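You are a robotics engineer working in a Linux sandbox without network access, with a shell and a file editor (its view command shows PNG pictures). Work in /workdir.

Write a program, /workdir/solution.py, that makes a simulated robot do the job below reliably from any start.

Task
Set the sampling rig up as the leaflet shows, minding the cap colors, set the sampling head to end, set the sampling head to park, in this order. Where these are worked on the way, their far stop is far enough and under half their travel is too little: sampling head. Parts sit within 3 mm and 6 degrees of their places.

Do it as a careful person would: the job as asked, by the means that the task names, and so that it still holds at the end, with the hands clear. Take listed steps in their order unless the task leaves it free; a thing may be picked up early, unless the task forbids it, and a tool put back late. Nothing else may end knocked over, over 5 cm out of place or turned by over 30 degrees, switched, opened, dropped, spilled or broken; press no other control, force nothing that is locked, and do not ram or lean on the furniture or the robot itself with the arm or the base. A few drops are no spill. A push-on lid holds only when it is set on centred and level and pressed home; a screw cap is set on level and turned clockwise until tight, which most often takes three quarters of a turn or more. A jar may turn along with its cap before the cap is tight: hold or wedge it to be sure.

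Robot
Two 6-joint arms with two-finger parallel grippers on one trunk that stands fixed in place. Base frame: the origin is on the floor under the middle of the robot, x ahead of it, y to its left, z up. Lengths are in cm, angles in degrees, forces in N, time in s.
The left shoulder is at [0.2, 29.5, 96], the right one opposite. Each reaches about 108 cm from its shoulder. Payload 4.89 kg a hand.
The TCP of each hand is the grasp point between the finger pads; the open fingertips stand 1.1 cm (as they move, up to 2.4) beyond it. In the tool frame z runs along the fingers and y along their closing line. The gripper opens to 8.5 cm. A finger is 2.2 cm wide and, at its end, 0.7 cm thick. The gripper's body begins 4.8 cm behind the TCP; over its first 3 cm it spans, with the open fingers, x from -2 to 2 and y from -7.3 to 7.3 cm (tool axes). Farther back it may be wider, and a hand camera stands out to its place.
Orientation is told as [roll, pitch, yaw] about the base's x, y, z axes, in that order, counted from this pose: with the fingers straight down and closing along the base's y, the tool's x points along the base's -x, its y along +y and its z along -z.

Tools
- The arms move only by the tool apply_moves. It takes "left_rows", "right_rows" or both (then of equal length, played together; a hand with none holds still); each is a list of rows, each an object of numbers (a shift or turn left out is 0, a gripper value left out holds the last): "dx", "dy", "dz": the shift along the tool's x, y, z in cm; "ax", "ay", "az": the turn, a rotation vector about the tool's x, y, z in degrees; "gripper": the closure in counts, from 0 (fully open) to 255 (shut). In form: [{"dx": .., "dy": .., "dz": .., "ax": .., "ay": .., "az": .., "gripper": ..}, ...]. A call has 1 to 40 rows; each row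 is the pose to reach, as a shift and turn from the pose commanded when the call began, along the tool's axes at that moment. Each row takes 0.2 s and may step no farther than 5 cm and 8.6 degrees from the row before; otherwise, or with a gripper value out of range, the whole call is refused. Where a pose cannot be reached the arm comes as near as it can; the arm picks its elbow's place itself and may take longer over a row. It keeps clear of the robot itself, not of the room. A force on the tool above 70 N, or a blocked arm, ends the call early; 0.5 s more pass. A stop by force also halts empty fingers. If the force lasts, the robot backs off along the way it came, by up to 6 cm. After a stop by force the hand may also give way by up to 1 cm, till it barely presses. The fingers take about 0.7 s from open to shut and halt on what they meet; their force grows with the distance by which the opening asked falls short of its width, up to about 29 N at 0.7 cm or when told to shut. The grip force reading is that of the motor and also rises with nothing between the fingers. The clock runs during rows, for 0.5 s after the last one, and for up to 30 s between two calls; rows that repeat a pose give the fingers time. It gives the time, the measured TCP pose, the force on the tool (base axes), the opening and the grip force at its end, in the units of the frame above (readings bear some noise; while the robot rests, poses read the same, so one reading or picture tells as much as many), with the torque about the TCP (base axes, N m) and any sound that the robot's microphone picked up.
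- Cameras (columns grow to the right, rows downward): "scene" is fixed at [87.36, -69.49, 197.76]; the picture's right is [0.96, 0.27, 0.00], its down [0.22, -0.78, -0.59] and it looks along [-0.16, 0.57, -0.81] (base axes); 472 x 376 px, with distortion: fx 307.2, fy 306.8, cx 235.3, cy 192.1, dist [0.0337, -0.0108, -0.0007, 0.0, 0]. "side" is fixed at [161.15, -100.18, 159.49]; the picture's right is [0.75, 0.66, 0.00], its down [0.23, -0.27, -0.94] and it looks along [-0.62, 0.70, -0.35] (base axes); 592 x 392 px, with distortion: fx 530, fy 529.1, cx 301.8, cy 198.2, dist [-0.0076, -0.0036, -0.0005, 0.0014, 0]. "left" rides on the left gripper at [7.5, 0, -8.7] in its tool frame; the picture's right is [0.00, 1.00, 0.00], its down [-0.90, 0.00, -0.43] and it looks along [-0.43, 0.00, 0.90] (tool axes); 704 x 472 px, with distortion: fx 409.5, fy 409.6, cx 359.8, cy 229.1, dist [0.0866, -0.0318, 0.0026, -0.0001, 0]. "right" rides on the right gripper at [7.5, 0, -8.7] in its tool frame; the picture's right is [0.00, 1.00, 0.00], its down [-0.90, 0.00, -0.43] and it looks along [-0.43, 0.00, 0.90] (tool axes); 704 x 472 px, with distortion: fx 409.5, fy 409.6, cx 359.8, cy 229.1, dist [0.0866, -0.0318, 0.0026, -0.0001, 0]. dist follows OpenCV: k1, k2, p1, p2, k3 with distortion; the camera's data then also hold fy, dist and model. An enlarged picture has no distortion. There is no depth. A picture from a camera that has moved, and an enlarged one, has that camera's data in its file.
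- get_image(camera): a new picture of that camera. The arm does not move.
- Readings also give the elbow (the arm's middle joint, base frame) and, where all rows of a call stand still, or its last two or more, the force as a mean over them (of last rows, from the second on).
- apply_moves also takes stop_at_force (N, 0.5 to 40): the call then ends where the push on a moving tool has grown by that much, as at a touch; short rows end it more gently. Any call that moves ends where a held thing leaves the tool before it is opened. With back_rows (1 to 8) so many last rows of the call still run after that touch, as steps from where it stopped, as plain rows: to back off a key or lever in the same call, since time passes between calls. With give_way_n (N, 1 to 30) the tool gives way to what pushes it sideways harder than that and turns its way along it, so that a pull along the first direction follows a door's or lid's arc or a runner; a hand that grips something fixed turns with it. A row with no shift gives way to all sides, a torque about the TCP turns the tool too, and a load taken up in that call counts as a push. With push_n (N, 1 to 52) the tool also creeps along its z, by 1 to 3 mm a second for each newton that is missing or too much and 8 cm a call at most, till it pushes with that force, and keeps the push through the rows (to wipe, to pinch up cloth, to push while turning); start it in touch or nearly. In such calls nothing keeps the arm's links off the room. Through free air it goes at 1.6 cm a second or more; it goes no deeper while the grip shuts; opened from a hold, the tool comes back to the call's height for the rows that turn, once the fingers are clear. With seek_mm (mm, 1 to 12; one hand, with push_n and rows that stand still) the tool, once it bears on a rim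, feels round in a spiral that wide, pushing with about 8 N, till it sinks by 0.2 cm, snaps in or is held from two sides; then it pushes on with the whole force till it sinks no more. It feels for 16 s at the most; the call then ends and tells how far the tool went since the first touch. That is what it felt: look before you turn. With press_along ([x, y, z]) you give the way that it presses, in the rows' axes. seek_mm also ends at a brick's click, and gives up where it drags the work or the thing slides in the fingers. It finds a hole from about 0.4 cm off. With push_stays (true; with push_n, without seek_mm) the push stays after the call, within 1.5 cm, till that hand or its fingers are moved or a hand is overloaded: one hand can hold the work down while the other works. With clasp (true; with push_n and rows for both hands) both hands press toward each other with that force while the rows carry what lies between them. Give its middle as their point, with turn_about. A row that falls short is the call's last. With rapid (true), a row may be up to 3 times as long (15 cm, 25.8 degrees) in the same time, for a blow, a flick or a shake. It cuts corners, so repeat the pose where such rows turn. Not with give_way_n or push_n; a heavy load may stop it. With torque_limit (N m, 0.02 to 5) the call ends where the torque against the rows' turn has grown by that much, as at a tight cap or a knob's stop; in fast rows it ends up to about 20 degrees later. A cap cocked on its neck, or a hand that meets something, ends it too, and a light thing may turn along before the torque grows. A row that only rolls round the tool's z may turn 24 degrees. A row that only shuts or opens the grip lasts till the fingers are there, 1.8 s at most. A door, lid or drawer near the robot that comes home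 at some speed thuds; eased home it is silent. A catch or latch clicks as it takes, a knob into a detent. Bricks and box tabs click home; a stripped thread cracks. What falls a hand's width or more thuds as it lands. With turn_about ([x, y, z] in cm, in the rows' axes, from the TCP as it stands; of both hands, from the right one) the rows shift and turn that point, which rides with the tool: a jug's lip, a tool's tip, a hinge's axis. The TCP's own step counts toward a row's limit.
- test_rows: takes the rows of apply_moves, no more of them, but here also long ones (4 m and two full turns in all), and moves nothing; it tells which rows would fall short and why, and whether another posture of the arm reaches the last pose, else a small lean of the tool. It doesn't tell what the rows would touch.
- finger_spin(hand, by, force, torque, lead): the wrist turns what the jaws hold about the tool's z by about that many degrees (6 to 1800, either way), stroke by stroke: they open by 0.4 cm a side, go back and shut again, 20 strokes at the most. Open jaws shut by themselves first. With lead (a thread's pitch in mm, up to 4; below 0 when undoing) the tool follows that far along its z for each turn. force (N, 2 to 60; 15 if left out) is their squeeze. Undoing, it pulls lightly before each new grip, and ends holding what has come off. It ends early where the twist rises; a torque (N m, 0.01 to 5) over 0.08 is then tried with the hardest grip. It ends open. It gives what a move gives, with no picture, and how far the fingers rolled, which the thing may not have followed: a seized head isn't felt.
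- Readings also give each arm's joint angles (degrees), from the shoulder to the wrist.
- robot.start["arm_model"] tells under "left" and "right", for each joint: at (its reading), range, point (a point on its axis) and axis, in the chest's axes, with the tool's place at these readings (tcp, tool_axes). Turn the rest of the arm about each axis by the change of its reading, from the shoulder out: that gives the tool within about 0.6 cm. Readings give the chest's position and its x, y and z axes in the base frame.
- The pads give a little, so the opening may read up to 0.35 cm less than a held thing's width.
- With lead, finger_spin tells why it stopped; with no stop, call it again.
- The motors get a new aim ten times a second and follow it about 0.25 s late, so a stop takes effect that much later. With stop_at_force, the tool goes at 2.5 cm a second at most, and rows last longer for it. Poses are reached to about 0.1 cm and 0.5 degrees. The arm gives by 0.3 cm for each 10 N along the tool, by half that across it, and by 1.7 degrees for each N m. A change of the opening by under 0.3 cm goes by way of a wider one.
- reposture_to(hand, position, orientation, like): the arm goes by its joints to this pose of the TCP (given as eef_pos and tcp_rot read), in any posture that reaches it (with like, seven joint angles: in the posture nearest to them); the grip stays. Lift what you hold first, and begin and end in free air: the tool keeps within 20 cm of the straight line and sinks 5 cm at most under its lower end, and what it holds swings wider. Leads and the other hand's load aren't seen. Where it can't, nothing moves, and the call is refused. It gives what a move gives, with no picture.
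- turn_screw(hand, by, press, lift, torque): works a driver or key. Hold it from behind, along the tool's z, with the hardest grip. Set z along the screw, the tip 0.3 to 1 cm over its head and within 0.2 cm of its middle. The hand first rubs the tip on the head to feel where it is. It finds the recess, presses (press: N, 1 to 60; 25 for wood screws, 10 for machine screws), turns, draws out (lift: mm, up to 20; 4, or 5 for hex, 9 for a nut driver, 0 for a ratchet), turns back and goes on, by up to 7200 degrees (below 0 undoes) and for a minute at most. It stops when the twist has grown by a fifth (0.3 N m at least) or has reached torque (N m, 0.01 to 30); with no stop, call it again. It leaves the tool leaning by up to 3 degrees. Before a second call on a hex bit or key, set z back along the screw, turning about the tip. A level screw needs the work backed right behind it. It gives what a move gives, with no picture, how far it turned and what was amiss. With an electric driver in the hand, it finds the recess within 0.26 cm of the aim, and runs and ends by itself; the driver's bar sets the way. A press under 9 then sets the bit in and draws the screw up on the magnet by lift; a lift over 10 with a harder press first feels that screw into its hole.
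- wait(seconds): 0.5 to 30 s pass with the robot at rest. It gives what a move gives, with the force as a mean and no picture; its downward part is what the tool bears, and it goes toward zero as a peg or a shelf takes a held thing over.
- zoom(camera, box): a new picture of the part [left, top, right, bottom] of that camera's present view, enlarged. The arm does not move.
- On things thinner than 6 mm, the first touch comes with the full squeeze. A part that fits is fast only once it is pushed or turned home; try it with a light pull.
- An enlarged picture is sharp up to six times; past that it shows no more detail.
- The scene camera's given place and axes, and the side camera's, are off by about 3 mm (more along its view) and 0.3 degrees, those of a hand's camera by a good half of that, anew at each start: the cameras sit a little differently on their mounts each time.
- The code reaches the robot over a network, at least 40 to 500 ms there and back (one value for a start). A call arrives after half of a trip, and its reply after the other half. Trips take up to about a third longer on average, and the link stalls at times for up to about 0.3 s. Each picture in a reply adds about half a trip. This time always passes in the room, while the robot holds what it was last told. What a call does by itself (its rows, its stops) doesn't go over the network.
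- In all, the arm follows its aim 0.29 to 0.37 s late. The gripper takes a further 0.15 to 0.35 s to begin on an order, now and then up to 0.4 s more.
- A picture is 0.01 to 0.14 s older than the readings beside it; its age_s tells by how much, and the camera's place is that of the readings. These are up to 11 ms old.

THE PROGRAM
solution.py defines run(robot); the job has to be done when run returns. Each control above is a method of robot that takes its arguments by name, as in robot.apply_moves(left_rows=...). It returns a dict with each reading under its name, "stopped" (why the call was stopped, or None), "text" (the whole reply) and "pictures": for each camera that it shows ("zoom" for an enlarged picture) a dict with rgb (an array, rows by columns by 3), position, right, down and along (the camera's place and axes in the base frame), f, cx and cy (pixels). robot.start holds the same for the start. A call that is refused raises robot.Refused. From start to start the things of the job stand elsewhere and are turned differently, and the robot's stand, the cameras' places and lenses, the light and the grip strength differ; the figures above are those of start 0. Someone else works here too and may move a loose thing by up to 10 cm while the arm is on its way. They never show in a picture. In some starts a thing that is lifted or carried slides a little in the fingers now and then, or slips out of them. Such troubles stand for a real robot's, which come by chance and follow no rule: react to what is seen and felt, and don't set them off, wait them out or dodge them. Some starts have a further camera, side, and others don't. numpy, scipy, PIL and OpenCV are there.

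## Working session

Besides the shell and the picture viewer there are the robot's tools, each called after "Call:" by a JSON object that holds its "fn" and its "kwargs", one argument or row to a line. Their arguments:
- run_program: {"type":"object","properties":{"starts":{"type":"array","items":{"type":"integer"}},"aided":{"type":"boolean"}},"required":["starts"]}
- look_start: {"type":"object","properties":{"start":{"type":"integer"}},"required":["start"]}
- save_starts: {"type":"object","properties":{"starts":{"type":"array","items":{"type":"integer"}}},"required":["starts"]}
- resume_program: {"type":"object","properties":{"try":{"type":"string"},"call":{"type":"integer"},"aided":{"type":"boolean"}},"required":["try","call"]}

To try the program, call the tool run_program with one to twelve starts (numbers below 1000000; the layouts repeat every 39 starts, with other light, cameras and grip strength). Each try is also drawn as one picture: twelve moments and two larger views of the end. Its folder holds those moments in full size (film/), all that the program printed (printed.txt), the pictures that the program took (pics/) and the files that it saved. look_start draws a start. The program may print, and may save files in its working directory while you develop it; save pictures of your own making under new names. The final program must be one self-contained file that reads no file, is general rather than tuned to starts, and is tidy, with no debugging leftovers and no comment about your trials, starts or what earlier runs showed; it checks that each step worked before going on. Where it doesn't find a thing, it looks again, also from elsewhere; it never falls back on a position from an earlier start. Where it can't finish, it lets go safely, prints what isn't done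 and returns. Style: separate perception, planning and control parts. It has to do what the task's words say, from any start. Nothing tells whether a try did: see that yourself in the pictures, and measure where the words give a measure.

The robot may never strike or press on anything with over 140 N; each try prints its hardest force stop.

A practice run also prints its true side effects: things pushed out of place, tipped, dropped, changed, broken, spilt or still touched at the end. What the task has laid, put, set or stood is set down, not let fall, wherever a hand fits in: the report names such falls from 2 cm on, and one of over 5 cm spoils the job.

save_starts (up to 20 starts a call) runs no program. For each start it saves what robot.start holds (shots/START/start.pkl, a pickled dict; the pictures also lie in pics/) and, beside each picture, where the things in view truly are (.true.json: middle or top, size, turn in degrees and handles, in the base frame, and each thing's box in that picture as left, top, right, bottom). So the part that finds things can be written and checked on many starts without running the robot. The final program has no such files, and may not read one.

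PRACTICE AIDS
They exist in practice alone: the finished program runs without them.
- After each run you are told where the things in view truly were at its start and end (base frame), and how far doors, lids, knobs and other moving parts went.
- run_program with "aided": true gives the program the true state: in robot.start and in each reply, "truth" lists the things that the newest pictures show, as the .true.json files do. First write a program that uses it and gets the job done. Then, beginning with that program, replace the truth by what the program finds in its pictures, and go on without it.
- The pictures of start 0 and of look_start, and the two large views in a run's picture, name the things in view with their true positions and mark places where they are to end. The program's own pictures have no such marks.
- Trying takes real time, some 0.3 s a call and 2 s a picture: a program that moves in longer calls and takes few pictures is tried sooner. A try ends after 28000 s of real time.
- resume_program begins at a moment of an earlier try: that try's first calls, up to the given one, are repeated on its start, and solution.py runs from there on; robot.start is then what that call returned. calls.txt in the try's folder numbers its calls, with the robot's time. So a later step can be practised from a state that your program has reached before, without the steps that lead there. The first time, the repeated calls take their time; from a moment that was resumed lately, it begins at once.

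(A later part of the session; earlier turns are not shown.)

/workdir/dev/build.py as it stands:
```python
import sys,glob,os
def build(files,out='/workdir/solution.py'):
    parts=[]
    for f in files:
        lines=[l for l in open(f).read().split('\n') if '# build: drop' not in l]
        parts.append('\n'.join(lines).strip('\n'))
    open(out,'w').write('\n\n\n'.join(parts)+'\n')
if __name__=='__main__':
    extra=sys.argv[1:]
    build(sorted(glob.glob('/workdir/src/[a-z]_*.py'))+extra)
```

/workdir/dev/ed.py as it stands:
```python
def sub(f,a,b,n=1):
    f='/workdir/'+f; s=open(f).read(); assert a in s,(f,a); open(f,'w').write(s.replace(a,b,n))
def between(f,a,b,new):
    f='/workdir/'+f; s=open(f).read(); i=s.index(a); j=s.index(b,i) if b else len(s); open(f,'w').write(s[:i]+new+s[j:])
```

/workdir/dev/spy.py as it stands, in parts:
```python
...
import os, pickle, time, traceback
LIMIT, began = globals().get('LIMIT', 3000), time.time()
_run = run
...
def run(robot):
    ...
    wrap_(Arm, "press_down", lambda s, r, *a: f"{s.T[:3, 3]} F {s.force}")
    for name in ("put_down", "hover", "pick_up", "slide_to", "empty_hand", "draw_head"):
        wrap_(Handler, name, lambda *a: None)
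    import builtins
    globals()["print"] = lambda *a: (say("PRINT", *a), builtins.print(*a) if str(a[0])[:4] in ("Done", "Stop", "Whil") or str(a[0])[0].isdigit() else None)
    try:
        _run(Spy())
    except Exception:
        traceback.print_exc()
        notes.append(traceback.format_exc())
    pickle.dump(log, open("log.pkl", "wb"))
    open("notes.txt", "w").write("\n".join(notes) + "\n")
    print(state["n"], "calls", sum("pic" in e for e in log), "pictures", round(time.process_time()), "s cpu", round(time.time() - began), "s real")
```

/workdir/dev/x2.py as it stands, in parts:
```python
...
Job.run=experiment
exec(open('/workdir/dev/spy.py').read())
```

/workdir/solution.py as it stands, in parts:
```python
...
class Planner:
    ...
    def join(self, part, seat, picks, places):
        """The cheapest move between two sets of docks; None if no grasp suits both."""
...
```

```bash
cd /workdir/dev; python3 - <<'E'
from ed import *
sub('dev/spy.py','''        traceback.print_exc()
''','''        builtins.print("".join(traceback.format_exc().splitlines(True)[-1 if "practice time" in traceback.format_exc() else -8:]))
''')
sub('dev/spy.py',"'LIMIT', 3000","'LIMIT', 3300")
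E
cd ..; python3 dev/build.py dev/spy.py; python3 -c "import ast;ast.parse(open('solution.py').read())"; wc solution.py
```

```text
  3174  15949 202261 solution.py
```

Call:
{"fn": "run_program", "kwargs": {
  "starts": [92,93,94,95,96,97,98,99,101,102,103,104],
  "aided": true
}}

```text
start 92: the program ran to its end; ended at 953 s after 359 calls; force stops 0; side effects: none; picture: runs/019_start92/film.png
truly, at the start (base frame, cm): sampling rig stage middle [71.0, 2.7, 99.4], turned 93.0 degrees; five-well block middle [60.7, -31.7, 92.6], turned -90.0 degrees; green-capped screening vial middle [60.2, -50.0, 93.0], turned 63.0 degrees; white-capped screening vial middle [57.3, -17.8, 93.0], turned 168.0 degrees; yellow-capped screening vial middle [66.9, -53.5, 93.0], turned -19.0 degrees; red-capped screening vial middle [79.9, -30.1, 93.0], turned -52.0 degrees; blue-capped screening vial middle [68.9, -36.3, 93.6], turned -68.0 degrees; black-capped rinse vial middle [70.1, -30.7, 94.4], turned -115.0 degrees; black-capped rinse vial middle [69.5, -24.3, 94.4], turned -150.0 degrees; cream wash cup middle [79.7, -39.5, 92.8], turned 134.0 degrees; orange waste cup middle [77.0, -51.8, 92.8], turned -107.0 degrees; sampling syringe middle [74.1, -43.3, 97.8], turned -90.0 degrees; sampling head middle [71.2, -13.5, 106.9], slid to 0.0 (shut 0.0, open 32.4)
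truly, at the end (base frame, cm): sampling rig stage middle [71.0, 2.7, 99.4], turned 93.0 degrees; five-well block middle [74.4, 14.7, 93.4], turned -87.0 degrees; green-capped screening vial middle [74.3, 17.6, 95.0], turned -14.0 degrees; white-capped screening vial middle [74.4, 14.8, 95.0], turned -178.0 degrees; yellow-capped screening vial middle [74.1, 20.5, 95.0], turned 14.0 degrees; red-capped screening vial middle [74.6, 11.8, 95.0], turned -129.0 degrees; blue-capped screening vial middle [74.7, 8.9, 95.0], turned 125.0 degrees; black-capped rinse vial middle [70.8, -16.3, 108.8], turned -75.0 degrees; black-capped rinse vial middle [70.5, -10.8, 108.8], turned 63.0 degrees; cream wash cup middle [75.3, -2.1, 94.2], turned 86.0 degrees; orange waste cup middle [75.0, 2.8, 94.2], turned -47.0 degrees; sampling syringe middle [75.8, -13.3, 104.7], turned 13.0 degrees; sampling head middle [71.2, -13.5, 106.9], slid to -0.0 (shut 0.0, open 32.4)
truly, parts that move: sampling head slides from 0 (shut) to 324 (open) mm: 0 at the start, 0 to 324 on the way, -0 at the end; stir knob turns from 0 (shut) to 270 (open) degrees: 0 at the start, 0 to 0 on the way, 0 at the end; hotplate power switch turns from -12 (shut) to 12 (open) degrees: 12 at the start, 12 to 12 on the way, 12 at the end
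Done: the rig is set up, and its head has been at END and is back at PARK.
359 calls 114 pictures 134 s cpu 1232 s real

start 93: the program ran to its end; ended at 1063 s after 416 calls; force stops 0; side effects: none; picture: runs/019_start93/film.png
truly, at the start (base frame, cm): sampling rig stage middle [74.5, 2.5, 99.4], turned -90.0 degrees; five-well block middle [65.7, -31.7, 92.6], turned -90.0 degrees; green-capped screening vial middle [59.8, -41.9, 93.0], turned -157.0 degrees; white-capped screening vial middle [66.6, -51.2, 93.0], turned -105.0 degrees; yellow-capped screening vial middle [61.8, -7.8, 93.0], turned -81.0 degrees; red-capped screening vial middle [85.5, -28.9, 93.0], turned -150.0 degrees; blue-capped screening vial middle [74.1, -33.5, 93.6], turned 114.0 degrees; black-capped rinse vial middle [72.7, -43.3, 94.4], turned -76.0 degrees; black-capped rinse vial middle [83.9, -44.9, 93.8], turned -12.0 degrees; cream wash cup middle [74.8, -52.4, 92.8], turned -1.0 degrees; orange waste cup middle [80.0, -50.7, 92.8], turned 71.0 degrees; sampling syringe middle [79.1, -43.3, 97.8], turned -90.0 degrees; sampling head middle [75.2, 18.7, 106.9], slid to 0.0 (shut 0.0, open 32.4)
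truly, at the end (base frame, cm): sampling rig stage middle [74.5, 2.5, 99.4], turned -90.0 degrees; five-well block middle [70.5, -9.3, 93.4], turned -90.0 degrees; green-capped screening vial middle [70.5, -12.1, 95.0], turned -97.0 degrees; white-capped screening vial middle [70.5, -9.2, 95.0], turned -45.0 degrees; yellow-capped screening vial middle [70.5, -15.0, 95.0], turned -21.0 degrees; red-capped screening vial middle [70.5, -6.3, 95.0], turned -87.0 degrees; blue-capped screening vial middle [70.5, -3.4, 95.0], turned 114.0 degrees; black-capped rinse vial middle [75.7, 21.5, 108.8], turned 55.0 degrees; black-capped rinse vial middle [75.7, 15.9, 108.8], turned -54.0 degrees; cream wash cup middle [70.5, 7.6, 94.2], turned 27.0 degrees; orange waste cup middle [70.6, 2.7, 94.2], turned 80.0 degrees; sampling syringe middle [70.5, 18.7, 104.7], turned -20.0 degrees; sampling head middle [75.2, 18.7, 106.9], slid to -0.0 (shut 0.0, open 32.4)
truly, parts that move: sampling head slides from 0 (shut) to 324 (open) mm: 0 at the start, 0 to 324 on the way, -0 at the end; stir knob turns from 0 (shut) to 270 (open) degrees: 0 at the start, 0 to 0 on the way, 0 at the end; hotplate power switch turns from -12 (shut) to 12 (open) degrees: 12 at the start, 12 to 12 on the way, 12 at the end; heat knob turns from 0 (shut) to 270 (open) degrees: 0 at the start, 0 to 0 on the way, 0 at the end
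Done: the rig is set up, and its head has been at END and is back at PARK.
416 calls 128 pictures 143 s cpu 1362 s real

start 94: the program ran to its end; ended at 1280 s after 422 calls; force stops 0; side effects: none; picture: runs/019_start94/film.png
truly, at the start (base frame, cm): sampling rig stage middle [64.5, 17.5, 99.4], turned -90.0 degrees; five-well block middle [55.7, -16.7, 92.6], turned -90.0 degrees; green-capped screening vial middle [63.0, -32.8, 93.0], turned 74.0 degrees; white-capped screening vial middle [67.4, -39.6, 93.0], turned 180.0 degrees; yellow-capped screening vial middle [73.3, -36.5, 93.0], turned 139.0 degrees; red-capped screening vial middle [60.2, -36.8, 93.0], turned 29.0 degrees; blue-capped screening vial middle [75.5, -23.9, 93.0], turned -8.0 degrees; black-capped rinse vial middle [69.1, -11.1, 94.4], turned -90.0 degrees; black-capped rinse vial middle [54.1, -35.0, 93.8], turned 19.0 degrees; cream wash cup middle [75.2, -28.7, 92.8], turned 3.0 degrees; orange waste cup middle [75.3, -9.7, 92.8], turned -173.0 degrees; sampling syringe middle [69.1, -28.3, 97.8], turned -90.0 degrees; sampling head middle [65.2, 33.7, 106.9], slid to 0.0 (shut 0.0, open 32.4)
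truly, at the end (base frame, cm): sampling rig stage middle [64.5, 17.5, 99.4], turned -90.0 degrees; five-well block middle [60.5, 5.7, 93.4], turned -90.0 degrees; green-capped screening vial middle [60.5, 2.8, 95.0], turned 135.0 degrees; white-capped screening vial middle [60.5, 5.7, 95.0], turned -120.0 degrees; yellow-capped screening vial middle [60.5, -0.1, 95.0], turned -161.0 degrees; red-capped screening vial middle [60.5, 8.7, 95.0], turned 89.0 degrees; blue-capped screening vial middle [60.5, 11.5, 95.0], turned -8.0 degrees; black-capped rinse vial middle [65.7, 36.5, 108.8], turned -80.0 degrees; black-capped rinse vial middle [65.7, 30.9, 108.8], turned 119.0 degrees; cream wash cup middle [60.6, 22.5, 94.2], turned -86.0 degrees; orange waste cup middle [60.6, 17.7, 94.2], turned -114.0 degrees; sampling syringe middle [60.5, 33.7, 104.7], turned -86.0 degrees; sampling head middle [65.2, 33.7, 106.9], slid to -0.0 (shut 0.0, open 32.4)
truly, parts that move: sampling head slides from 0 (shut) to 324 (open) mm: 0 at the start, 0 to 324 on the way, -0 at the end; stir knob turns from 0 (shut) to 270 (open) degrees: 0 at the start, 0 to 0 on the way, 0 at the end; hotplate power switch turns from -12 (shut) to 12 (open) degrees: 12 at the start, 12 to 12 on the way, 12 at the end
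Done: the rig is set up, and its head has been at END and is back at PARK.
422 calls 148 pictures 190 s cpu 1484 s real

start 95: the program ran to its end; ended at 664 s after 253 calls; force stops 0; side effects: none; picture: runs/019_start95/film.png
truly, at the start (base frame, cm): sampling rig stage middle [59.5, 22.5, 99.4], turned -90.0 degrees; five-well block middle [50.7, -11.7, 92.6], turned -90.0 degrees; green-capped screening vial middle [47.1, -28.8, 93.0], turned 176.0 degrees; white-capped screening vial middle [54.9, -24.2, 93.6], turned -16.0 degrees; yellow-capped screening vial middle [45.5, -7.0, 93.0], turned -151.0 degrees; red-capped screening vial middle [64.4, -33.0, 93.0], turned -103.0 degrees; blue-capped screening vial middle [69.9, -24.5, 91.4], turned -88.0 degrees; black-capped rinse vial middle [45.7, 7.6, 93.8], turned 113.0 degrees; black-capped rinse vial middle [70.7, -14.1, 93.8], turned -28.0 degrees; cream wash cup middle [55.1, -32.2, 92.8], turned -1.0 degrees; orange waste cup middle [70.6, -31.7, 92.8], turned 49.0 degrees; sampling syringe middle [64.1, -23.3, 97.8], turned -90.0 degrees; sampling head middle [60.2, 38.7, 106.9], slid to 0.0 (shut 0.0, open 32.4)
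truly, at the end (base frame, cm): sampling rig stage middle [59.5, 22.5, 99.4], turned -90.0 degrees; five-well block middle [55.5, 10.7, 93.4], turned -90.0 degrees; green-capped screening vial middle [55.5, 7.9, 95.0], turned -125.0 degrees; white-capped screening vial middle [55.4, 10.7, 95.0], turned 46.0 degrees; yellow-capped screening vial middle [55.5, 5.0, 95.0], turned -92.0 degrees; red-capped screening vial middle [55.4, 13.6, 95.0], turned -43.0 degrees; blue-capped screening vial middle [55.5, 16.6, 95.0], turned -114.0 degrees; black-capped rinse vial middle [45.7, 7.6, 93.8], turned 113.0 degrees; black-capped rinse vial middle [70.7, -14.1, 93.8], turned -28.0 degrees; cream wash cup middle [55.4, 27.5, 94.2], turned -131.0 degrees; orange waste cup middle [55.5, 22.7, 94.2], turned 148.0 degrees; sampling syringe middle [64.0, -23.3, 97.8], turned -90.0 degrees; sampling head middle [60.2, 38.7, 106.9], slid to 0.0 (shut 0.0, open 32.4)
truly, parts that move: sampling head slides from 0 (shut) to 324 (open) mm: 0 at the start, 0 to 0 on the way, 0 at the end; stir knob turns from 0 (shut) to 270 (open) degrees: 0 at the start, 0 to 0 on the way, 0 at the end
Stopped: could not fill: pocket 1, pocket 2. Not done: set the sampling rig up; set the head to END; set the head to PARK.
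253 calls 75 pictures 124 s cpu 902 s real

start 96: the program ran to its end; ended at 194 s after 78 calls; force stops 0; side effects: none; picture: runs/019_start96/film.png
truly, at the start (base frame, cm): sampling rig stage middle [54.5, 17.5, 99.4], turned -90.0 degrees; five-well block middle [45.7, -16.7, 92.6], turned -90.0 degrees; green-capped screening vial middle [64.4, -15.5, 93.0], turned -105.0 degrees; white-capped screening vial middle [40.9, 10.9, 93.0], turned 176.0 degrees; yellow-capped screening vial middle [62.4, -31.9, 93.0], turned 131.0 degrees; red-capped screening vial middle [42.6, -37.2, 93.0], turned -86.0 degrees; blue-capped screening vial middle [65.3, -8.9, 93.0], turned 169.0 degrees; black-capped rinse vial middle [41.1, -28.6, 93.8], turned 159.0 degrees; black-capped rinse vial middle [50.3, -37.8, 93.8], turned -141.0 degrees; cream wash cup middle [54.0, -32.6, 93.1], turned 102.0 degrees; orange waste cup middle [60.8, -36.4, 92.8], turned 176.0 degrees; sampling syringe middle [59.1, -28.3, 97.8], turned -90.0 degrees; sampling head middle [55.2, 33.7, 106.9], slid to 0.0 (shut 0.0, open 32.4)
truly, at the end (base frame, cm): sampling rig stage middle [54.5, 17.5, 99.4], turned -90.0 degrees; five-well block middle [45.7, -16.7, 92.6], turned -90.0 degrees; green-capped screening vial middle [64.4, -15.5, 93.0], turned -105.0 degrees; white-capped screening vial middle [40.9, 10.9, 93.0], turned 176.0 degrees; yellow-capped screening vial middle [62.4, -31.9, 93.0], turned 131.0 degrees; red-capped screening vial middle [42.6, -37.2, 93.0], turned -86.0 degrees; blue-capped screening vial middle [65.3, -8.9, 93.0], turned 169.0 degrees; black-capped rinse vial middle [41.1, -28.6, 93.8], turned 159.0 degrees; black-capped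 rinse vial middle [50.3, -37.8, 93.8], turned -141.0 degrees; cream wash cup middle [54.0, -32.6, 93.1], turned 102.0 degrees; orange waste cup middle [60.8, -36.4, 92.8], turned 176.0 degrees; sampling syringe middle [59.1, -28.3, 97.8], turned -90.0 degrees; sampling head middle [55.2, 33.7, 106.9], slid to 0.0 (shut 0.0, open 32.4)
truly, parts that move: sampling head slides from 0 (shut) to 324 (open) mm: 0 at the start, 0 to 0 on the way, 0 at the end; stir knob turns from 0 (shut) to 270 (open) degrees: 0 at the start, 0 to 0 on the way, 0 at the end
Stopped: the right arm was held up on its way (it fell short). Not done: set the sampling rig up; set the head to END; set the head to PARK.
78 calls 35 pictures 42 s cpu 281 s real

start 97: the program ran to its end; ended at 871 s after 345 calls; force stops 0; side effects: none; picture: runs/019_start97/film.png
truly, at the start (base frame, cm): sampling rig stage middle [50.9, 54.4, 99.4], turned -45.0 degrees; five-well block middle [68.9, 24.0, 92.6], turned -45.0 degrees; green-capped screening vial middle [84.7, 31.0, 93.6], turned 176.0 degrees; white-capped screening vial middle [90.4, 13.7, 93.0], turned -176.0 degrees; yellow-capped screening vial middle [79.9, 16.0, 93.6], turned 137.0 degrees; red-capped screening vial middle [85.3, 13.1, 93.0], turned -28.0 degrees; blue-capped screening vial middle [77.5, 42.4, 93.0], turned 138.0 degrees; black-capped rinse vial middle [54.1, 32.5, 93.8], turned 138.0 degrees; black-capped rinse vial middle [77.1, 28.7, 94.4], turned 101.0 degrees; cream wash cup middle [92.4, 20.2, 92.8], turned -37.0 degrees; orange waste cup middle [89.1, 29.7, 93.1], turned 131.0 degrees; sampling syringe middle [86.5, 25.3, 97.8], turned -45.0 degrees; sampling head middle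 [39.9, 66.4, 106.9], slid to 0.0 (shut 0.0, open 32.4)
truly, at the end (base frame, cm): sampling rig stage middle [50.9, 54.4, 99.4], turned -45.0 degrees; five-well block middle [56.4, 43.3, 93.4], turned -45.0 degrees; green-capped screening vial middle [58.4, 41.2, 95.0], turned 161.0 degrees; white-capped screening vial middle [56.4, 43.2, 95.0], turned 159.0 degrees; yellow-capped screening vial middle [60.4, 39.2, 95.0], turned -158.0 degrees; red-capped screening vial middle [54.3, 45.3, 95.0], turned -123.0 degrees; blue-capped screening vial middle [52.3, 47.4, 95.0], turned -8.0 degrees; black-capped rinse vial middle [42.3, 64.8, 108.8], turned -157.0 degrees; black-capped rinse vial middle [38.3, 68.8, 108.8], turned 126.0 degrees; cream wash cup middle [44.6, 55.2, 94.2], turned 37.0 degrees; orange waste cup middle [47.9, 51.8, 94.2], turned 115.0 degrees; sampling syringe middle [36.6, 63.1, 104.7], turned 20.0 degrees; sampling head middle [39.9, 66.4, 106.9], slid to 0.0 (shut 0.0, open 32.4); rig leaflet middle [19.1, 88.0, 104.0], turned -46.0 degrees
truly, parts that move: sampling head slides from 0 (shut) to 324 (open) mm: 0 at the start, 0 to 324 on the way, 0 at the end; hotplate power switch turns from -12 (shut) to 12 (open) degrees: 12 at the start, 12 to 12 on the way, 12 at the end; stir knob turns from 0 (shut) to 270 (open) degrees: 0 at the start, 0 to 0 on the way, 0 at the end
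Done: the rig is set up, and its head has been at END and is back at PARK.
345 calls 108 pictures 116 s cpu 1138 s real

start 98: the program ran to its end; ended at 1538 s after 509 calls; force stops 0; side effects: none; picture: runs/019_start98/film.png
truly, at the start (base frame, cm): sampling rig stage middle [69.5, 12.5, 99.4], turned -90.0 degrees; five-well block middle [60.7, -21.7, 92.6], turned -90.0 degrees; green-capped screening vial middle [74.3, -42.7, 93.0], turned -107.0 degrees; white-capped screening vial middle [79.1, -35.0, 92.1], turned 60.0 degrees; yellow-capped screening vial middle [73.8, -15.6, 93.6], turned -108.0 degrees; red-capped screening vial middle [70.7, -44.1, 93.0], turned 133.0 degrees; blue-capped screening vial middle [67.7, -32.7, 93.6], turned -136.0 degrees; black-capped rinse vial middle [79.6, -27.8, 93.8], turned 3.0 degrees; black-capped rinse vial middle [66.2, -41.5, 93.8], turned -71.0 degrees; cream wash cup middle [59.5, -42.3, 92.8], turned 111.0 degrees; orange waste cup middle [80.6, -21.9, 92.8], turned -31.0 degrees; sampling syringe middle [74.1, -33.3, 97.8], turned -90.0 degrees; sampling head middle [70.2, 28.7, 106.9], slid to 0.0 (shut 0.0, open 32.4)
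truly, at the end (base frame, cm): sampling rig stage middle [69.5, 12.5, 99.4], turned -90.0 degrees; five-well block middle [65.5, 0.7, 93.4], turned -90.0 degrees; green-capped screening vial middle [65.6, -2.2, 95.0], turned -104.0 degrees; white-capped screening vial middle [65.5, 0.7, 95.0], turned 140.0 degrees; yellow-capped screening vial middle [65.6, -5.1, 95.0], turned -48.0 degrees; red-capped screening vial middle [65.6, 3.6, 95.0], turned -167.0 degrees; blue-capped screening vial middle [65.5, 6.5, 95.0], turned -153.0 degrees; black-capped rinse vial middle [70.7, 31.5, 108.8], turned 114.0 degrees; black-capped rinse vial middle [70.8, 25.9, 108.8], turned -101.0 degrees; cream wash cup middle [65.6, 17.5, 94.2], turned 118.0 degrees; orange waste cup middle [65.6, 12.7, 94.2], turned -25.0 degrees; sampling syringe middle [65.5, 28.7, 104.7], turned -120.0 degrees; sampling head middle [70.2, 28.7, 106.9], slid to -0.0 (shut 0.0, open 32.4)
truly, parts that move: sampling head slides from 0 (shut) to 324 (open) mm: 0 at the start, 0 to 323.7 on the way, -0 at the end; stir knob turns from 0 (shut) to 270 (open) degrees: 0 at the start, 0 to 0 on the way, 0 at the end; hotplate power switch turns from -12 (shut) to 12 (open) degrees: 12 at the start, 12 to 12 on the way, 12 at the end
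Done: the rig is set up, and its head has been at END and is back at PARK.
509 calls 163 pictures 216 s cpu 1782 s real

start 99: the program ran to its end; ended at 1442 s after 486 calls; force stops 0; side effects: none; picture: runs/019_start99/film.png
truly, at the start (base frame, cm): sampling rig stage middle [64.5, 7.5, 99.4], turned -90.0 degrees; five-well block middle [51.9, -27.9, 92.5], turned -94.0 degrees; green-capped screening vial middle [74.4, -36.0, 93.0], turned 134.0 degrees; white-capped screening vial middle [68.3, -43.4, 91.4], turned -26.0 degrees; yellow-capped screening vial middle [59.1, -46.0, 93.0], turned -116.0 degrees; red-capped screening vial middle [51.9, -9.3, 93.0], turned -92.0 degrees; blue-capped screening vial middle [74.7, -28.5, 93.0], turned -163.0 degrees; black-capped rinse vial middle [70.6, -45.8, 93.8], turned 51.0 degrees; black-capped rinse vial middle [60.8, -38.9, 94.4], turned 96.0 degrees; cream wash cup middle [54.2, -47.5, 92.8], turned 152.0 degrees; orange waste cup middle [74.0, -23.3, 93.1], turned 25.0 degrees; sampling syringe middle [69.1, -38.3, 97.8], turned -90.0 degrees; sampling head middle [65.2, 23.7, 106.9], slid to 0.0 (shut 0.0, open 32.4)
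truly, at the end (base frame, cm): sampling rig stage middle [64.5, 7.5, 99.4], turned -90.0 degrees; five-well block middle [60.5, -4.3, 93.4], turned -90.0 degrees; green-capped screening vial middle [60.6, -7.2, 95.0], turned -167.0 degrees; white-capped screening vial middle [60.6, -4.3, 95.0], turned 73.0 degrees; yellow-capped screening vial middle [60.6, -10.2, 95.0], turned -56.0 degrees; red-capped screening vial middle [60.5, -1.4, 95.0], turned -33.0 degrees; blue-capped screening vial middle [60.6, 1.5, 95.0], turned -163.0 degrees; black-capped rinse vial middle [65.7, 20.9, 108.8], turned 81.0 degrees; black-capped rinse vial middle [65.7, 26.5, 108.8], turned -102.0 degrees; cream wash cup middle [60.6, 12.5, 94.2], turned -168.0 degrees; orange waste cup middle [60.5, 7.6, 94.2], turned 73.0 degrees; sampling syringe middle [60.5, 23.7, 104.7], turned 72.0 degrees; sampling head middle [65.2, 23.7, 106.9], slid to 0.0 (shut 0.0, open 32.4)
truly, parts that move: sampling head slides from 0 (shut) to 324 (open) mm: 0 at the start, 0 to 324 on the way, 0 at the end; stir knob turns from 0 (shut) to 270 (open) degrees: 0 at the start, 0 to 0 on the way, 0 at the end; hotplate power switch turns from -12 (shut) to 12 (open) degrees: 12 at the start, 12 to 12 on the way, 12 at the end
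Done: the rig is set up, and its head has been at END and is back at PARK.
486 calls 163 pictures 198 s cpu 1638 s real

start 101: the program ran to its end; ended at 894 s after 345 calls; force stops 0; side effects: none; picture: runs/019_start101/film.png
truly, at the start (base frame, cm): sampling rig stage middle [69.5, 22.5, 99.4], turned -90.0 degrees; five-well block middle [60.7, -11.7, 92.6], turned -90.0 degrees; green-capped screening vial middle [56.0, 11.1, 93.0], turned -112.0 degrees; white-capped screening vial middle [79.3, -5.7, 93.0], turned 179.0 degrees; yellow-capped screening vial middle [55.5, -18.5, 93.0], turned -123.0 degrees; red-capped screening vial middle [71.2, -30.6, 93.0], turned -16.0 degrees; blue-capped screening vial middle [62.4, -30.8, 93.0], turned 137.0 degrees; black-capped rinse vial middle [80.1, -32.0, 93.8], turned -63.0 degrees; black-capped rinse vial middle [80.3, -10.9, 93.8], turned 111.0 degrees; cream wash cup middle [60.9, -23.4, 93.4], turned -90.0 degrees; orange waste cup middle [78.9, -23.9, 93.1], turned 3.0 degrees; sampling syringe middle [74.1, -23.3, 97.8], turned -90.0 degrees; sampling head middle [70.2, 38.7, 106.9], slid to 0.0 (shut 0.0, open 32.4)
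truly, at the end (base frame, cm): sampling rig stage middle [69.5, 22.5, 99.4], turned -90.0 degrees; five-well block middle [65.5, 10.7, 93.4], turned -90.0 degrees; green-capped screening vial middle [65.5, 7.9, 95.0], turned -52.0 degrees; white-capped screening vial middle [65.5, 10.8, 95.0], turned -171.0 degrees; yellow-capped screening vial middle [65.5, 4.9, 95.0], turned -63.0 degrees; red-capped screening vial middle [65.5, 13.7, 95.0], turned 34.0 degrees; blue-capped screening vial middle [65.5, 16.5, 95.0], turned 86.0 degrees; black-capped rinse vial middle [70.7, 35.9, 108.8], turned -23.0 degrees; black-capped rinse vial middle [70.7, 41.5, 108.8], turned -19.0 degrees; cream wash cup middle [65.5, 27.6, 94.2], turned -90.0 degrees; orange waste cup middle [65.5, 22.7, 94.2], turned -39.0 degrees; sampling syringe middle [65.5, 38.7, 104.7], turned -70.0 degrees; sampling head middle [70.2, 38.7, 106.9], slid to 0.0 (shut 0.0, open 32.4)
truly, parts that move: sampling head slides from 0 (shut) to 324 (open) mm: 0 at the start, 0 to 324 on the way, 0 at the end; stir knob turns from 0 (shut) to 270 (open) degrees: 0 at the start, 0 to 0 on the way, 0 at the end; hotplate power switch turns from -12 (shut) to 12 (open) degrees: 12 at the start, 12 to 12 on the way, 12 at the end
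Done: the rig is set up, and its head has been at END and is back at PARK.
345 calls 108 pictures 122 s cpu 1153 s real

start 102: the program ran to its end; ended at 1008 s after 371 calls; force stops 0; side effects: none; picture: runs/019_start102/film.png
truly, at the start (base frame, cm): sampling rig stage middle [74.5, 2.5, 99.4], turned -90.0 degrees; five-well block middle [65.7, -31.7, 92.6], turned -90.0 degrees; green-capped screening vial middle [84.3, -24.7, 93.0], turned -69.0 degrees; white-capped screening vial middle [71.2, -53.1, 93.0], turned -122.0 degrees; yellow-capped screening vial middle [85.0, -31.3, 93.0], turned -84.0 degrees; red-capped screening vial middle [60.2, -34.7, 93.0], turned -167.0 degrees; blue-capped screening vial middle [60.8, -22.1, 93.0], turned 138.0 degrees; black-capped rinse vial middle [74.1, -34.6, 94.4], turned -10.0 degrees; black-capped rinse vial middle [73.2, -49.7, 92.1], turned -174.0 degrees; cream wash cup middle [83.7, -49.1, 93.1], turned -162.0 degrees; orange waste cup middle [85.0, -39.7, 92.8], turned -19.0 degrees; sampling syringe middle [79.1, -43.3, 97.8], turned -90.0 degrees; sampling head middle [75.2, 18.7, 106.9], slid to 0.0 (shut 0.0, open 32.4)
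truly, at the end (base frame, cm): sampling rig stage middle [74.5, 2.5, 99.4], turned -90.0 degrees; five-well block middle [70.5, -9.3, 93.4], turned -90.0 degrees; green-capped screening vial middle [70.5, -12.2, 95.0], turned 128.0 degrees; white-capped screening vial middle [70.5, -9.2, 95.0], turned -72.0 degrees; yellow-capped screening vial middle [70.6, -15.1, 95.0], turned -25.0 degrees; red-capped screening vial middle [70.5, -6.4, 95.0], turned -107.0 degrees; blue-capped screening vial middle [70.5, -3.5, 95.0], turned 141.0 degrees; black-capped rinse vial middle [75.7, 15.9, 108.8], turned -39.0 degrees; black-capped rinse vial middle [75.7, 21.5, 108.8], turned -59.0 degrees; cream wash cup middle [70.5, 7.5, 94.2], turned -1.0 degrees; orange waste cup middle [70.5, 2.7, 94.2], turned 32.0 degrees; sampling syringe middle [70.5, 18.7, 104.7], turned 180.0 degrees; sampling head middle [75.2, 18.7, 106.9], slid to -0.0 (shut 0.0, open 32.4)
truly, parts that move: sampling head slides from 0 (shut) to 324 (open) mm: 0 at the start, 0 to 323.7 on the way, -0 at the end; stir knob turns from 0 (shut) to 270 (open) degrees: 0 at the start, 0 to 0 on the way, 0 at the end; hotplate power switch turns from -12 (shut) to 12 (open) degrees: 12 at the start, 12 to 12 on the way, 12 at the end
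Done: the rig is set up, and its head has been at END and is back at PARK.
371 calls 118 pictures 136 s cpu 1290 s real

start 103: the program ran to its end; ended at 986 s after 366 calls; force stops 0; side effects: none; picture: runs/019_start103/film.png
truly, at the start (base frame, cm): sampling rig stage middle [69.5, 2.5, 99.4], turned -90.0 degrees; five-well block middle [79.7, -44.9, 92.5], turned 90.0 degrees; green-capped screening vial middle [58.2, -50.2, 93.0], turned -104.0 degrees; white-capped screening vial middle [80.2, -33.4, 91.4], turned 90.0 degrees; yellow-capped screening vial middle [74.0, -34.4, 93.6], turned 170.0 degrees; red-capped screening vial middle [70.9, -41.7, 93.6], turned -90.0 degrees; blue-capped screening vial middle [64.7, -45.4, 93.6], turned 71.0 degrees; black-capped rinse vial middle [74.1, -26.1, 94.4], turned -90.0 degrees; black-capped rinse vial middle [72.3, -48.9, 93.8], turned -38.0 degrees; cream wash cup middle [66.7, -51.4, 92.8], turned 67.0 degrees; orange waste cup middle [60.0, -34.6, 93.4], turned 133.0 degrees; sampling syringe middle [74.1, -43.3, 97.8], turned -90.0 degrees; sampling head middle [70.2, 18.7, 106.9], slid to 0.0 (shut 0.0, open 32.4)
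truly, at the end (base frame, cm): sampling rig stage middle [69.5, 2.5, 99.4], turned -90.0 degrees; five-well block middle [65.5, -9.3, 93.4], turned 90.0 degrees; green-capped screening vial middle [65.6, -12.2, 95.0], turned -42.0 degrees; white-capped screening vial middle [65.6, -9.3, 95.0], turned 82.0 degrees; yellow-capped screening vial middle [65.5, -15.2, 95.0], turned -129.0 degrees; red-capped screening vial middle [65.5, -6.4, 95.0], turned -160.0 degrees; blue-capped screening vial middle [65.5, -3.6, 95.0], turned 72.0 degrees; black-capped rinse vial middle [70.7, 21.5, 108.8], turned -10.0 degrees; black-capped rinse vial middle [70.7, 15.9, 108.8], turned -98.0 degrees; cream wash cup middle [65.5, 7.4, 94.2], turned 108.0 degrees; orange waste cup middle [65.6, 2.7, 94.2], turned -177.0 degrees; sampling syringe middle [65.5, 18.7, 104.7], turned 70.0 degrees; sampling head middle [70.2, 18.7, 106.9], slid to 0.0 (shut 0.0, open 32.4)
truly, parts that move: sampling head slides from 0 (shut) to 324 (open) mm: 0 at the start, 0 to 324 on the way, 0 at the end; stir knob turns from 0 (shut) to 270 (open) degrees: 0 at the start, 0 to 0 on the way, 0 at the end; hotplate power switch turns from -12 (shut) to 12 (open) degrees: 12 at the start, 12 to 12 on the way, 12 at the end
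Done: the rig is set up, and its head has been at END and is back at PARK.
366 calls 113 pictures 143 s cpu 1262 s real

start 104: the program ran to its end; ended at 1186 s after 382 calls; force stops 0; side effects: none; picture: runs/019_start104/film.png
truly, at the start (base frame, cm): sampling rig stage middle [69.5, 17.5, 99.4], turned -90.0 degrees; five-well block middle [60.7, -16.7, 92.6], turned -90.0 degrees; green-capped screening vial middle [80.4, -16.8, 93.0], turned 157.0 degrees; white-capped screening vial middle [71.4, -38.2, 93.0], turned 108.0 degrees; yellow-capped screening vial middle [65.6, -6.1, 92.6], turned -13.0 degrees; red-capped screening vial middle [74.5, -6.3, 92.9], turned 137.0 degrees; blue-capped screening vial middle [80.0, -26.0, 91.4], turned -90.0 degrees; black-capped rinse vial middle [77.7, -37.2, 93.8], turned -21.0 degrees; black-capped rinse vial middle [77.0, -33.1, 92.1], turned 111.0 degrees; cream wash cup middle [67.2, -28.8, 93.4], turned -157.0 degrees; orange waste cup middle [74.1, -22.0, 93.4], turned -90.0 degrees; sampling syringe middle [74.1, -28.3, 97.8], turned -90.0 degrees; sampling head middle [70.2, 33.7, 106.9], slid to -0.0 (shut 0.0, open 32.4)
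truly, at the end (base frame, cm): sampling rig stage middle [69.5, 17.5, 99.4], turned -90.0 degrees; five-well block middle [65.5, 5.6, 93.4], turned -90.0 degrees; green-capped screening vial middle [65.5, 2.7, 95.0], turned -142.0 degrees; white-capped screening vial middle [65.5, 5.7, 95.0], turned 168.0 degrees; yellow-capped screening vial middle [65.5, -0.2, 95.0], turned -55.0 degrees; red-capped screening vial middle [65.5, 8.5, 95.0], turned 98.0 degrees; blue-capped screening vial middle [65.5, 11.4, 95.0], turned 12.0 degrees; black-capped rinse vial middle [70.7, 30.8, 108.8], turned -42.0 degrees; black-capped rinse vial middle [70.8, 36.5, 108.8], turned -80.0 degrees; cream wash cup middle [65.5, 22.5, 94.2], turned 144.0 degrees; orange waste cup middle [65.5, 17.6, 94.2], turned -11.0 degrees; sampling syringe middle [65.5, 33.7, 104.7], turned -40.0 degrees; sampling head middle [70.2, 33.7, 106.9], slid to 0.0 (shut 0.0, open 32.4)
truly, parts that move: sampling head slides from 0 (shut) to 324 (open) mm: -0 at the start, -0 to 324 on the way, 0 at the end; stir knob turns from 0 (shut) to 270 (open) degrees: 0 at the start, 0 to 0 on the way, 0 at the end; hotplate power switch turns from -12 (shut) to 12 (open) degrees: 12 at the start, 12 to 12 on the way, 12 at the end
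Done: the rig is set up, and its head has been at END and is back at PARK.
382 calls 116 pictures 150 s cpu 1410 s real
```

```bash
cd /workdir; (python3 dev/label2.py $(cd runs; ls -d 019_*) > /tmp/label19.txt 2>&1 &); tail -14 runs/019_start95/notes.txt | cut -c1-200; echo; tail -6 runs/019_start96/notes.txt | cut -c1-200;  python3 dev/lg.py 019_start96 m 70-78 | cut -c1-200; for k in 92 93 94 97 98 99 101 102 103 104; do echo "== $k"; grep "PRINT [TS]\|lose\|False\|missing \['" runs/019_start$k/notes.txt | cut -c1-170 | head -12; done
```

```text
[247 645s] study raised the right arm was held up on its way (it fell short)
[247 645s] PRINT Trying again: the right arm was held up on its way (it fell short).
[248 647s] study raised the right arm was held up on its way (it fell short)
[248 647s] PRINT Trying again: the right arm was held up on its way (it fell short).
[249 649s] study raised the right arm was held up on its way (it fell short)
[249 649s] PRINT Trying again: the right arm was held up on its way (it fell short).
[250 651s] study raised the right arm was held up on its way (it fell short)
[250 651s] PRINT Trying again: the right arm was held up on its way (it fell short).
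[251 653s] study raised the right arm was held up on its way (it fell short)
[251 653s] PRINT Trying again: the right arm was held up on its way (it fell short).
[252 655s] study raised the right arm was held up on its way (it fell short)
[252 655s] PRINT Trying again: the right arm was held up on its way (it fell short).
[252 655s] PRINT Stopped: could not fill: pocket 1, pocket 2. Not done: set the sampling rig up; set the head to END; set the head to PARK.
[253 664s] PRINT 253 calls 75 pictures 124 s cpu 902 s real

[32 76s] calibrate [54.44 17.52 92.06] -0.03 ['left', 'right']
[36 86s] find_head 0.00
[52 118s] search 6 views, missing ['red vial']
[76 185s] PRINT Stopped: the right arm was held up on its way (it fell short). Not done: set the sampling rig up; set the head to END; set the head to PARK.
[78 194s] PRINT 78 calls 35 pictures 42 s cpu 281 s real
70 apply_moves r 14 {} 173.9 [47.21, 3.46, 109.49] [0.1, 1.4, 19.9] F [0.2, 0.0, 0.2] [0.0, -0.04, 0.01] g 8.51 0.0  
71 pic survey
72 apply_moves r 11 {} 178.0 [45.46, 8.57, 107.51] [-21.3, -16.2, -25.0] F [0.2, -0.3, -0.9] [0.0, 0.02, 0.01] g 8.51 0.1  
73 pic survey
74 apply_moves r 8 {} 181.3 [46.82, 20.51, 109.28] [-0.1, 1.5, -20.1] F [0.3, 0.0, -0.1] [-0.01, -0.01, 0.04] g 8.51 0.1  
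75 pic survey
76 apply_moves r 11 {} 185.0 [38.14, 19.39, 107.48] [0.9, -28.6, -3.4] F [-0.6, -0.9, -0.3] [0.01, 0.02, 0.0] g 8.51 0.0  
77 apply_moves r 35 {} 192.8 [27.08, -73.16, 133.98] [0.3, -0.3, -55.2] F [-0.2, -0.2, -0.5] [-0.02, -0.01, 0.02] g 8.51 0.0  
78 apply_moves r 5 {} 194.4 [27.94, -73.06, 134.01] [-0.1, 0.1, -55.2] F [0.3, -0.4, -0.1] [0.02, 0.01, 0.0] g 8.51 0.1  
== 92
[77 212s] close_in gap 4.02 off [ 0.02 -0.17  0.07] F [ 0.08 -0.1   0.61]
[98 268s] close_in gap 1.45 off [-0.1   0.06 -0.  ] F [-0.02 -0.13  0.06]
[118 321s] close_in gap 1.5 off [ 0.05 -0.04  0.09] F [-0.23  0.02  0.09]
[138 379s] close_in gap 1.42 off [-0.06  0.05  0.11] F [0.1  0.04 0.  ]
[158 428s] close_in gap 1.45 off [-0.05  0.06 -0.1 ] F [0.04 0.18 0.16]
[178 482s] close_in gap 1.49 off [-0.05  0.11 -0.02] F [ 0.05 -0.25  0.  ]
[202 546s] close_in gap 3.13 off [0.03 0.05 0.  ] F [-0.08 -0.03 -0.09]
[221 594s] close_in gap 3.08 off [-0.03 -0.   -0.08] F [-0.18  0.04  0.32]
[243 652s] close_in gap 2.82 off [-0.12  0.06  0.06] F [-0.05  0.23  0.29]
[266 710s] close_in gap 2.75 off [-0.03  0.01 -0.05] F [0.06 0.14 0.11]
[293 773s] close_in gap 2.16 off [-0.03 -0.   -0.06] F [-0.23 -0.11  0.05]
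[315 842s] close_in gap 2.16 off [0.01 0.06 0.02] F [ 0.01 -0.27  0.01]
== 93
[62 162s] close_in gap 3.99 off [-0.01 -0.01 -0.02] F [ 0.05 -0.14  1.73]
[84 207s] close_in gap 1.48 off [ 0.03  0.04 -0.05] F [0.   0.02 0.04]
[102 250s] close_in gap 1.49 off [0.03 0.01 0.01] F [ 0.07  0.16 -0.12]
[122 303s] close_in gap 1.49 off [-0.02  0.05  0.  ] F [-0.09 -0.11  0.11]
[140 344s] close_in gap 1.5 off [ 0.11 -0.03 -0.08] F [-0.14 -0.03  0.13]
[159 383s] close_in gap 1.49 off [ 0.01 -0.03 -0.04] F [-0.15  0.08 -0.05]
[182 434s] close_in gap 3.19 off [-0.08 -0.07  0.02] F [-0.04 -0.01  0.32]
[201 482s] close_in gap 3.21 off [-0.03  0.03 -0.05] F [-0.05 -0.11  0.36]
[224 536s] close_in gap 2.81 off [-0.07 -0.05  0.07] F [ 0.14 -0.12  0.19]
[250 612s] close_in gap 2.8 off [-0.01 -0.08  0.04] F [-0.09 -0.03  0.23]
[281 697s] close_in gap 2.16 off [-0.04  0.01  0.08] F [0.06 0.17 0.38]
[304 765s] close_in gap 2.15 off [-0.1   0.03  0.13] F [-0.95  2.47  0.46]
== 94
[53 146s] search 6 views, missing ['syringe']
[87 264s] close_in gap 3.99 off [ 0.12 -0.02 -0.01] F [-0.3  -0.08  0.3 ]
[110 335s] close_in gap 1.43 off [ 0.15 -0.09  0.16] F [ 0.19 -0.12 -0.03]
[129 386s] close_in gap 1.43 off [-0.15  0.04  0.11] F [ 0.05 -0.11 -0.14]
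[148 439s] close_in gap 1.46 off [-0.05 -0.02 -0.19] F [0.13 0.12 0.07]
[166 492s] close_in gap 1.46 off [-0.04 -0.04  0.  ] F [-0.25  0.09 -0.03]
[184 547s] close_in gap 1.49 off [ 0.01 -0.01 -0.09] F [-0.03 -0.13  0.05]
[262 770s] close_in gap 3.06 off [-0.05  0.    0.03] F [-0.01  0.04  0.06]
[283 842s] close_in gap 3.19 off [-0.08 -0.12  0.1 ] F [0.34 0.04 0.25]
[306 914s] close_in gap 2.74 off [-0.07  0.06 -0.12] F [-0.09 -0.2  -0.2 ]
[328 978s] close_in gap 2.8 off [-0.02  0.02  0.08] F [-0.05 -0.1   0.17]
[358 1071s] close_in gap 2.17 off [ 0.    0.   -0.03] F [ 0.14 -0.06  0.24]
== 97
[64 172s] close_in gap 3.99 off [-0.12  0.03 -0.02] F [0.19 0.36 1.23]
[86 220s] close_in gap 1.46 off [-0.08  0.08  0.01] F [-0.05 -0.11  0.2 ]
[107 287s] close_in gap 1.44 off [ 0.07 -0.04 -0.09] F [-0.09 -0.2  -0.17]
[127 340s] close_in gap 1.42 off [ 0.04 -0.03 -0.01] F [ 0.12 -0.09 -0.07]
[146 385s] close_in gap 1.45 off [-0.   -0.03  0.02] F [0.06 0.17 0.  ]
[165 426s] close_in gap 1.46 off [-0.04 -0.06 -0.07] F [ 0.   -0.08 -0.02]
[189 486s] close_in gap 3.2 off [0.1 0.1 0.1] F [0.06 0.2  0.15]
[207 538s] close_in gap 3.17 off [-0.    0.03 -0.09] F [ 0.07  0.   -0.11]
[231 596s] close_in gap 2.81 off [ 0.04  0.05 -0.07] F [-0.02 -0.14  0.02]
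[254 647s] close_in gap 2.79 off [-0.03  0.06 -0.01] F [ 0.13 -0.14  0.04]
[281 707s] close_in gap 2.14 off [-0.1   0.03  0.07] F [-0.21  0.13  0.22]
[302 762s] close_in gap 2.17 off [ 0.07 -0.   -0.  ] F [-0.25 -0.04  0.01]
== 98
[53 141s] search 6 views, missing ['syringe', 'white vial']
[87 256s] close_in gap 4.0 off [-0.04  0.05  0.03] F [-0.03  0.08  0.39]
[104 304s] lose white vial [ 79.17 -34.87  92.15] err [0.07 0.13 0.05] tilt 90.7/91
[104 304s] study white vial False err [0.07 0.13 0.05] tilt 90.7/91
[114 334s] lose block [65.55  0.71 93.5 ] err [0.05 0.11 0.1 ] tilt 0.0/0
[139 411s] close_in gap 4.08 off [0.06 0.08 0.  ] F [0.45 0.05 0.24]
[163 484s] close_in gap 1.48 off [ 0.02  0.02 -0.05] F [ 0.11  0.04 -0.12]
[164 487s] PRINT Trying again: the white vial does not go in.
[180 541s] close_in gap 1.43 off [-0.01 -0.01  0.  ] F [ 0.13 -0.2   0.19]
[200 611s] close_in gap 1.45 off [ 0.   -0.01 -0.03] F [ 0.01 -0.07 -0.03]
[219 664s] close_in gap 1.42 off [0.03 0.03 0.04] F [ 0.26 -0.1  -0.09]
[238 720s] close_in gap 1.45 off [ 0.04 -0.06  0.01] F [ 0.08 -0.12  0.11]
== 99
[53 149s] search 6 views, missing ['white vial']
[61 181s] lose block [ 51.79 -27.88  92.46] err [-0.11  0.02 -0.04] tilt 12.0/12
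[77 218s] search 12 views, missing ['white vial']
[111 328s] close_in gap 4.03 off [-0.07  0.03  0.01] F [-0.5   0.17  0.23]
[137 408s] close_in gap 2.76 off [-0.06 -0.08 -0.06] F [ 0.5  -0.22  0.34]
[155 458s] close_in gap 1.44 off [-0.15 -0.07  0.08] F [0.05 0.18 0.14]
[174 513s] close_in gap 1.5 off [-0.07  0.01 -0.04] F [-0.01  0.02  0.07]
[193 572s] close_in gap 1.43 off [-0.05 -0.02  0.09] F [0.03 0.17 0.02]
[213 634s] close_in gap 1.48 off [-0.06  0.19 -0.01] F [ 0.2  -0.2   0.21]
[231 685s] close_in gap 1.43 off [-0.04  0.06  0.05] F [-0.09 -0.13  0.34]
[253 746s] close_in gap 3.19 off [0.01 0.04 0.1 ] F [0.03 0.05 0.22]
[271 800s] close_in gap 3.15 off [ 0.1  -0.04 -0.  ] F [0.04 0.2  0.27]
== 101
[63 169s] close_in gap 3.96 off [ 0.09 -0.04  0.1 ] F [-0.11  0.13  0.52]
[85 223s] close_in gap 1.46 off [ 0.03 -0.02  0.03] F [ 0.01 -0.09  0.16]
[104 278s] close_in gap 1.49 off [-0.   -0.04 -0.01] F [-0.01 -0.12  0.07]
[123 324s] close_in gap 1.48 off [-0.02  0.02  0.01] F [ 0.08 -0.1   0.39]
[142 375s] close_in gap 1.47 off [-0.06 -0.02  0.05] F [0.02 0.05 0.13]
[160 418s] close_in gap 1.46 off [ 0.06 -0.1   0.03] F [ 0.07 -0.27  0.04]
[184 472s] close_in gap 3.15 off [-0.03 -0.03  0.07] F [-0.1  -0.09  0.11]
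[204 526s] close_in gap 3.1 off [-0.02 -0.06  0.09] F [0.05 0.06 0.34]
[230 600s] close_in gap 2.79 off [0.09 0.05 0.03] F [-0.16  0.    0.09]
[254 662s] close_in gap 2.77 off [-0.16 -0.1  -0.06] F [ 0.04 -0.03  0.24]
[282 731s] close_in gap 2.11 off [-0.09  0.11 -0.05] F [ 0.01  0.1  -0.15]
[302 785s] close_in gap 2.16 off [ 0.03 -0.04  0.06] F [ 0.03 -1.85  0.21]
== 102
[62 170s] close_in gap 3.98 off [-0.01  0.1  -0.  ] F [ 0.26 -0.34  0.47]
[84 215s] close_in gap 1.47 off [-0.05  0.02  0.04] F [-0.18  0.08  0.13]
[104 264s] close_in gap 1.41 off [-0.02 -0.02 -0.  ] F [ 0.11 -0.24  0.07]
[123 308s] close_in gap 1.44 off [ 0.06 -0.   -0.04] F [-0.05 -0.2   0.01]
[142 359s] close_in gap 1.44 off [-0.   -0.04 -0.  ] F [0.   0.01 0.07]
[161 411s] close_in gap 1.44 off [ 0.04 -0.08 -0.01] F [-0.11  0.05  0.31]
[185 469s] close_in gap 3.14 off [ 0.05  0.05 -0.  ] F [ 0.05  0.16 -0.07]
[204 520s] close_in gap 3.11 off [-0.11  0.03  0.04] F [0.02 0.18 0.13]
[230 585s] lose rinse vial [ 73.07 -49.54  92.1 ] err [-0.13  0.16  0.  ] tilt 90.0/90
[230 585s] study rinse vial False err [-0.13  0.16  0.  ] tilt 90.0/90
[246 630s] close_in gap 2.76 off [-0.04 -0.04  0.01] F [-0.12 -0.08  0.03]
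[275 724s] close_in gap 2.77 off [-0.07 -0.   -0.04] F [ 0.03  0.04 -0.02]
== 103
[62 179s] close_in gap 3.98 off [ 0.06 -0.02  0.06] F [-0.03 -0.11  0.29]
[85 238s] close_in gap 1.47 off [-0.01  0.06 -0.04] F [0.19 0.04 0.11]
[104 290s] close_in gap 1.46 off [-0.01 -0.01  0.14] F [-0.06  0.01 -0.12]
[124 345s] close_in gap 1.44 off [-0.04 -0.    0.09] F [ 0.32 -0.17 -0.04]
[142 388s] close_in gap 1.51 off [ 0.01  0.07 -0.04] F [0.   0.03 0.12]
[161 430s] close_in gap 1.43 off [-0.05  0.01  0.1 ] F [-0.27 -0.25  0.35]
[180 476s] close_in gap 1.45 off [ 0.09  0.05 -0.12] F [-0.15 -0.09  0.11]
[202 530s] close_in gap 3.18 off [-0.06 -0.04  0.06] F [-0.01 -0.12  0.23]
[220 575s] close_in gap 3.13 off [ 0.01 -0.05 -0.04] F [-0.01 -0.1  -0.05]
[243 632s] close_in gap 2.79 off [-0.01  0.03  0.02] F [ 0.13 -0.12  0.22]
[269 708s] close_in gap 2.75 off [0.16 0.07 0.1 ] F [ 0.01 -0.01  0.23]
[300 796s] close_in gap 2.15 off [-0.05  0.02  0.03] F [ 0.02  0.08 -0.09]
== 104
[64 205s] close_in gap 4.01 off [ 0.09 -0.02  0.11] F [-0.26  0.1   0.33]
[87 277s] close_in gap 1.42 off [ 0.01 -0.1   0.09] F [-0.06  0.07  0.26]
[97 307s] lose cream cup [ 67.13 -28.84  93.41] err [-0.07 -0.04  0.01] tilt 0.0/0
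[113 360s] close_in gap 1.42 off [-0.05  0.03 -0.08] F [-0.1   0.16  0.12]
[132 415s] close_in gap 1.45 off [ 0.17  0.09 -0.08] F [0.09 0.35 0.05]
[156 482s] close_in gap 1.51 off [-0.   -0.03 -0.01] F [-0.12  0.16  0.19]
[175 534s] close_in gap 1.41 off [-0.06 -0.09  0.08] F [-0.19  0.06  0.53]
[193 588s] close_in gap 1.42 off [ 0.01 -0.    0.03] F [-0.1  -0.13  0.35]
[217 664s] close_in gap 3.22 off [0.01 0.08 0.09] F [-0.14 -0.04 -0.05]
[236 730s] close_in gap 3.13 off [-0.06 -0.03 -0.02] F [-0.13  0.16  0.02]
[260 808s] close_in gap 2.71 off [ 0.05 -0.01  0.07] F [-0.35 -0.08 -0.05]
[287 890s] close_in gap 2.8 off [ 0.17 -0.11 -0.1 ] F [-0.13  0.13  0.09]
```

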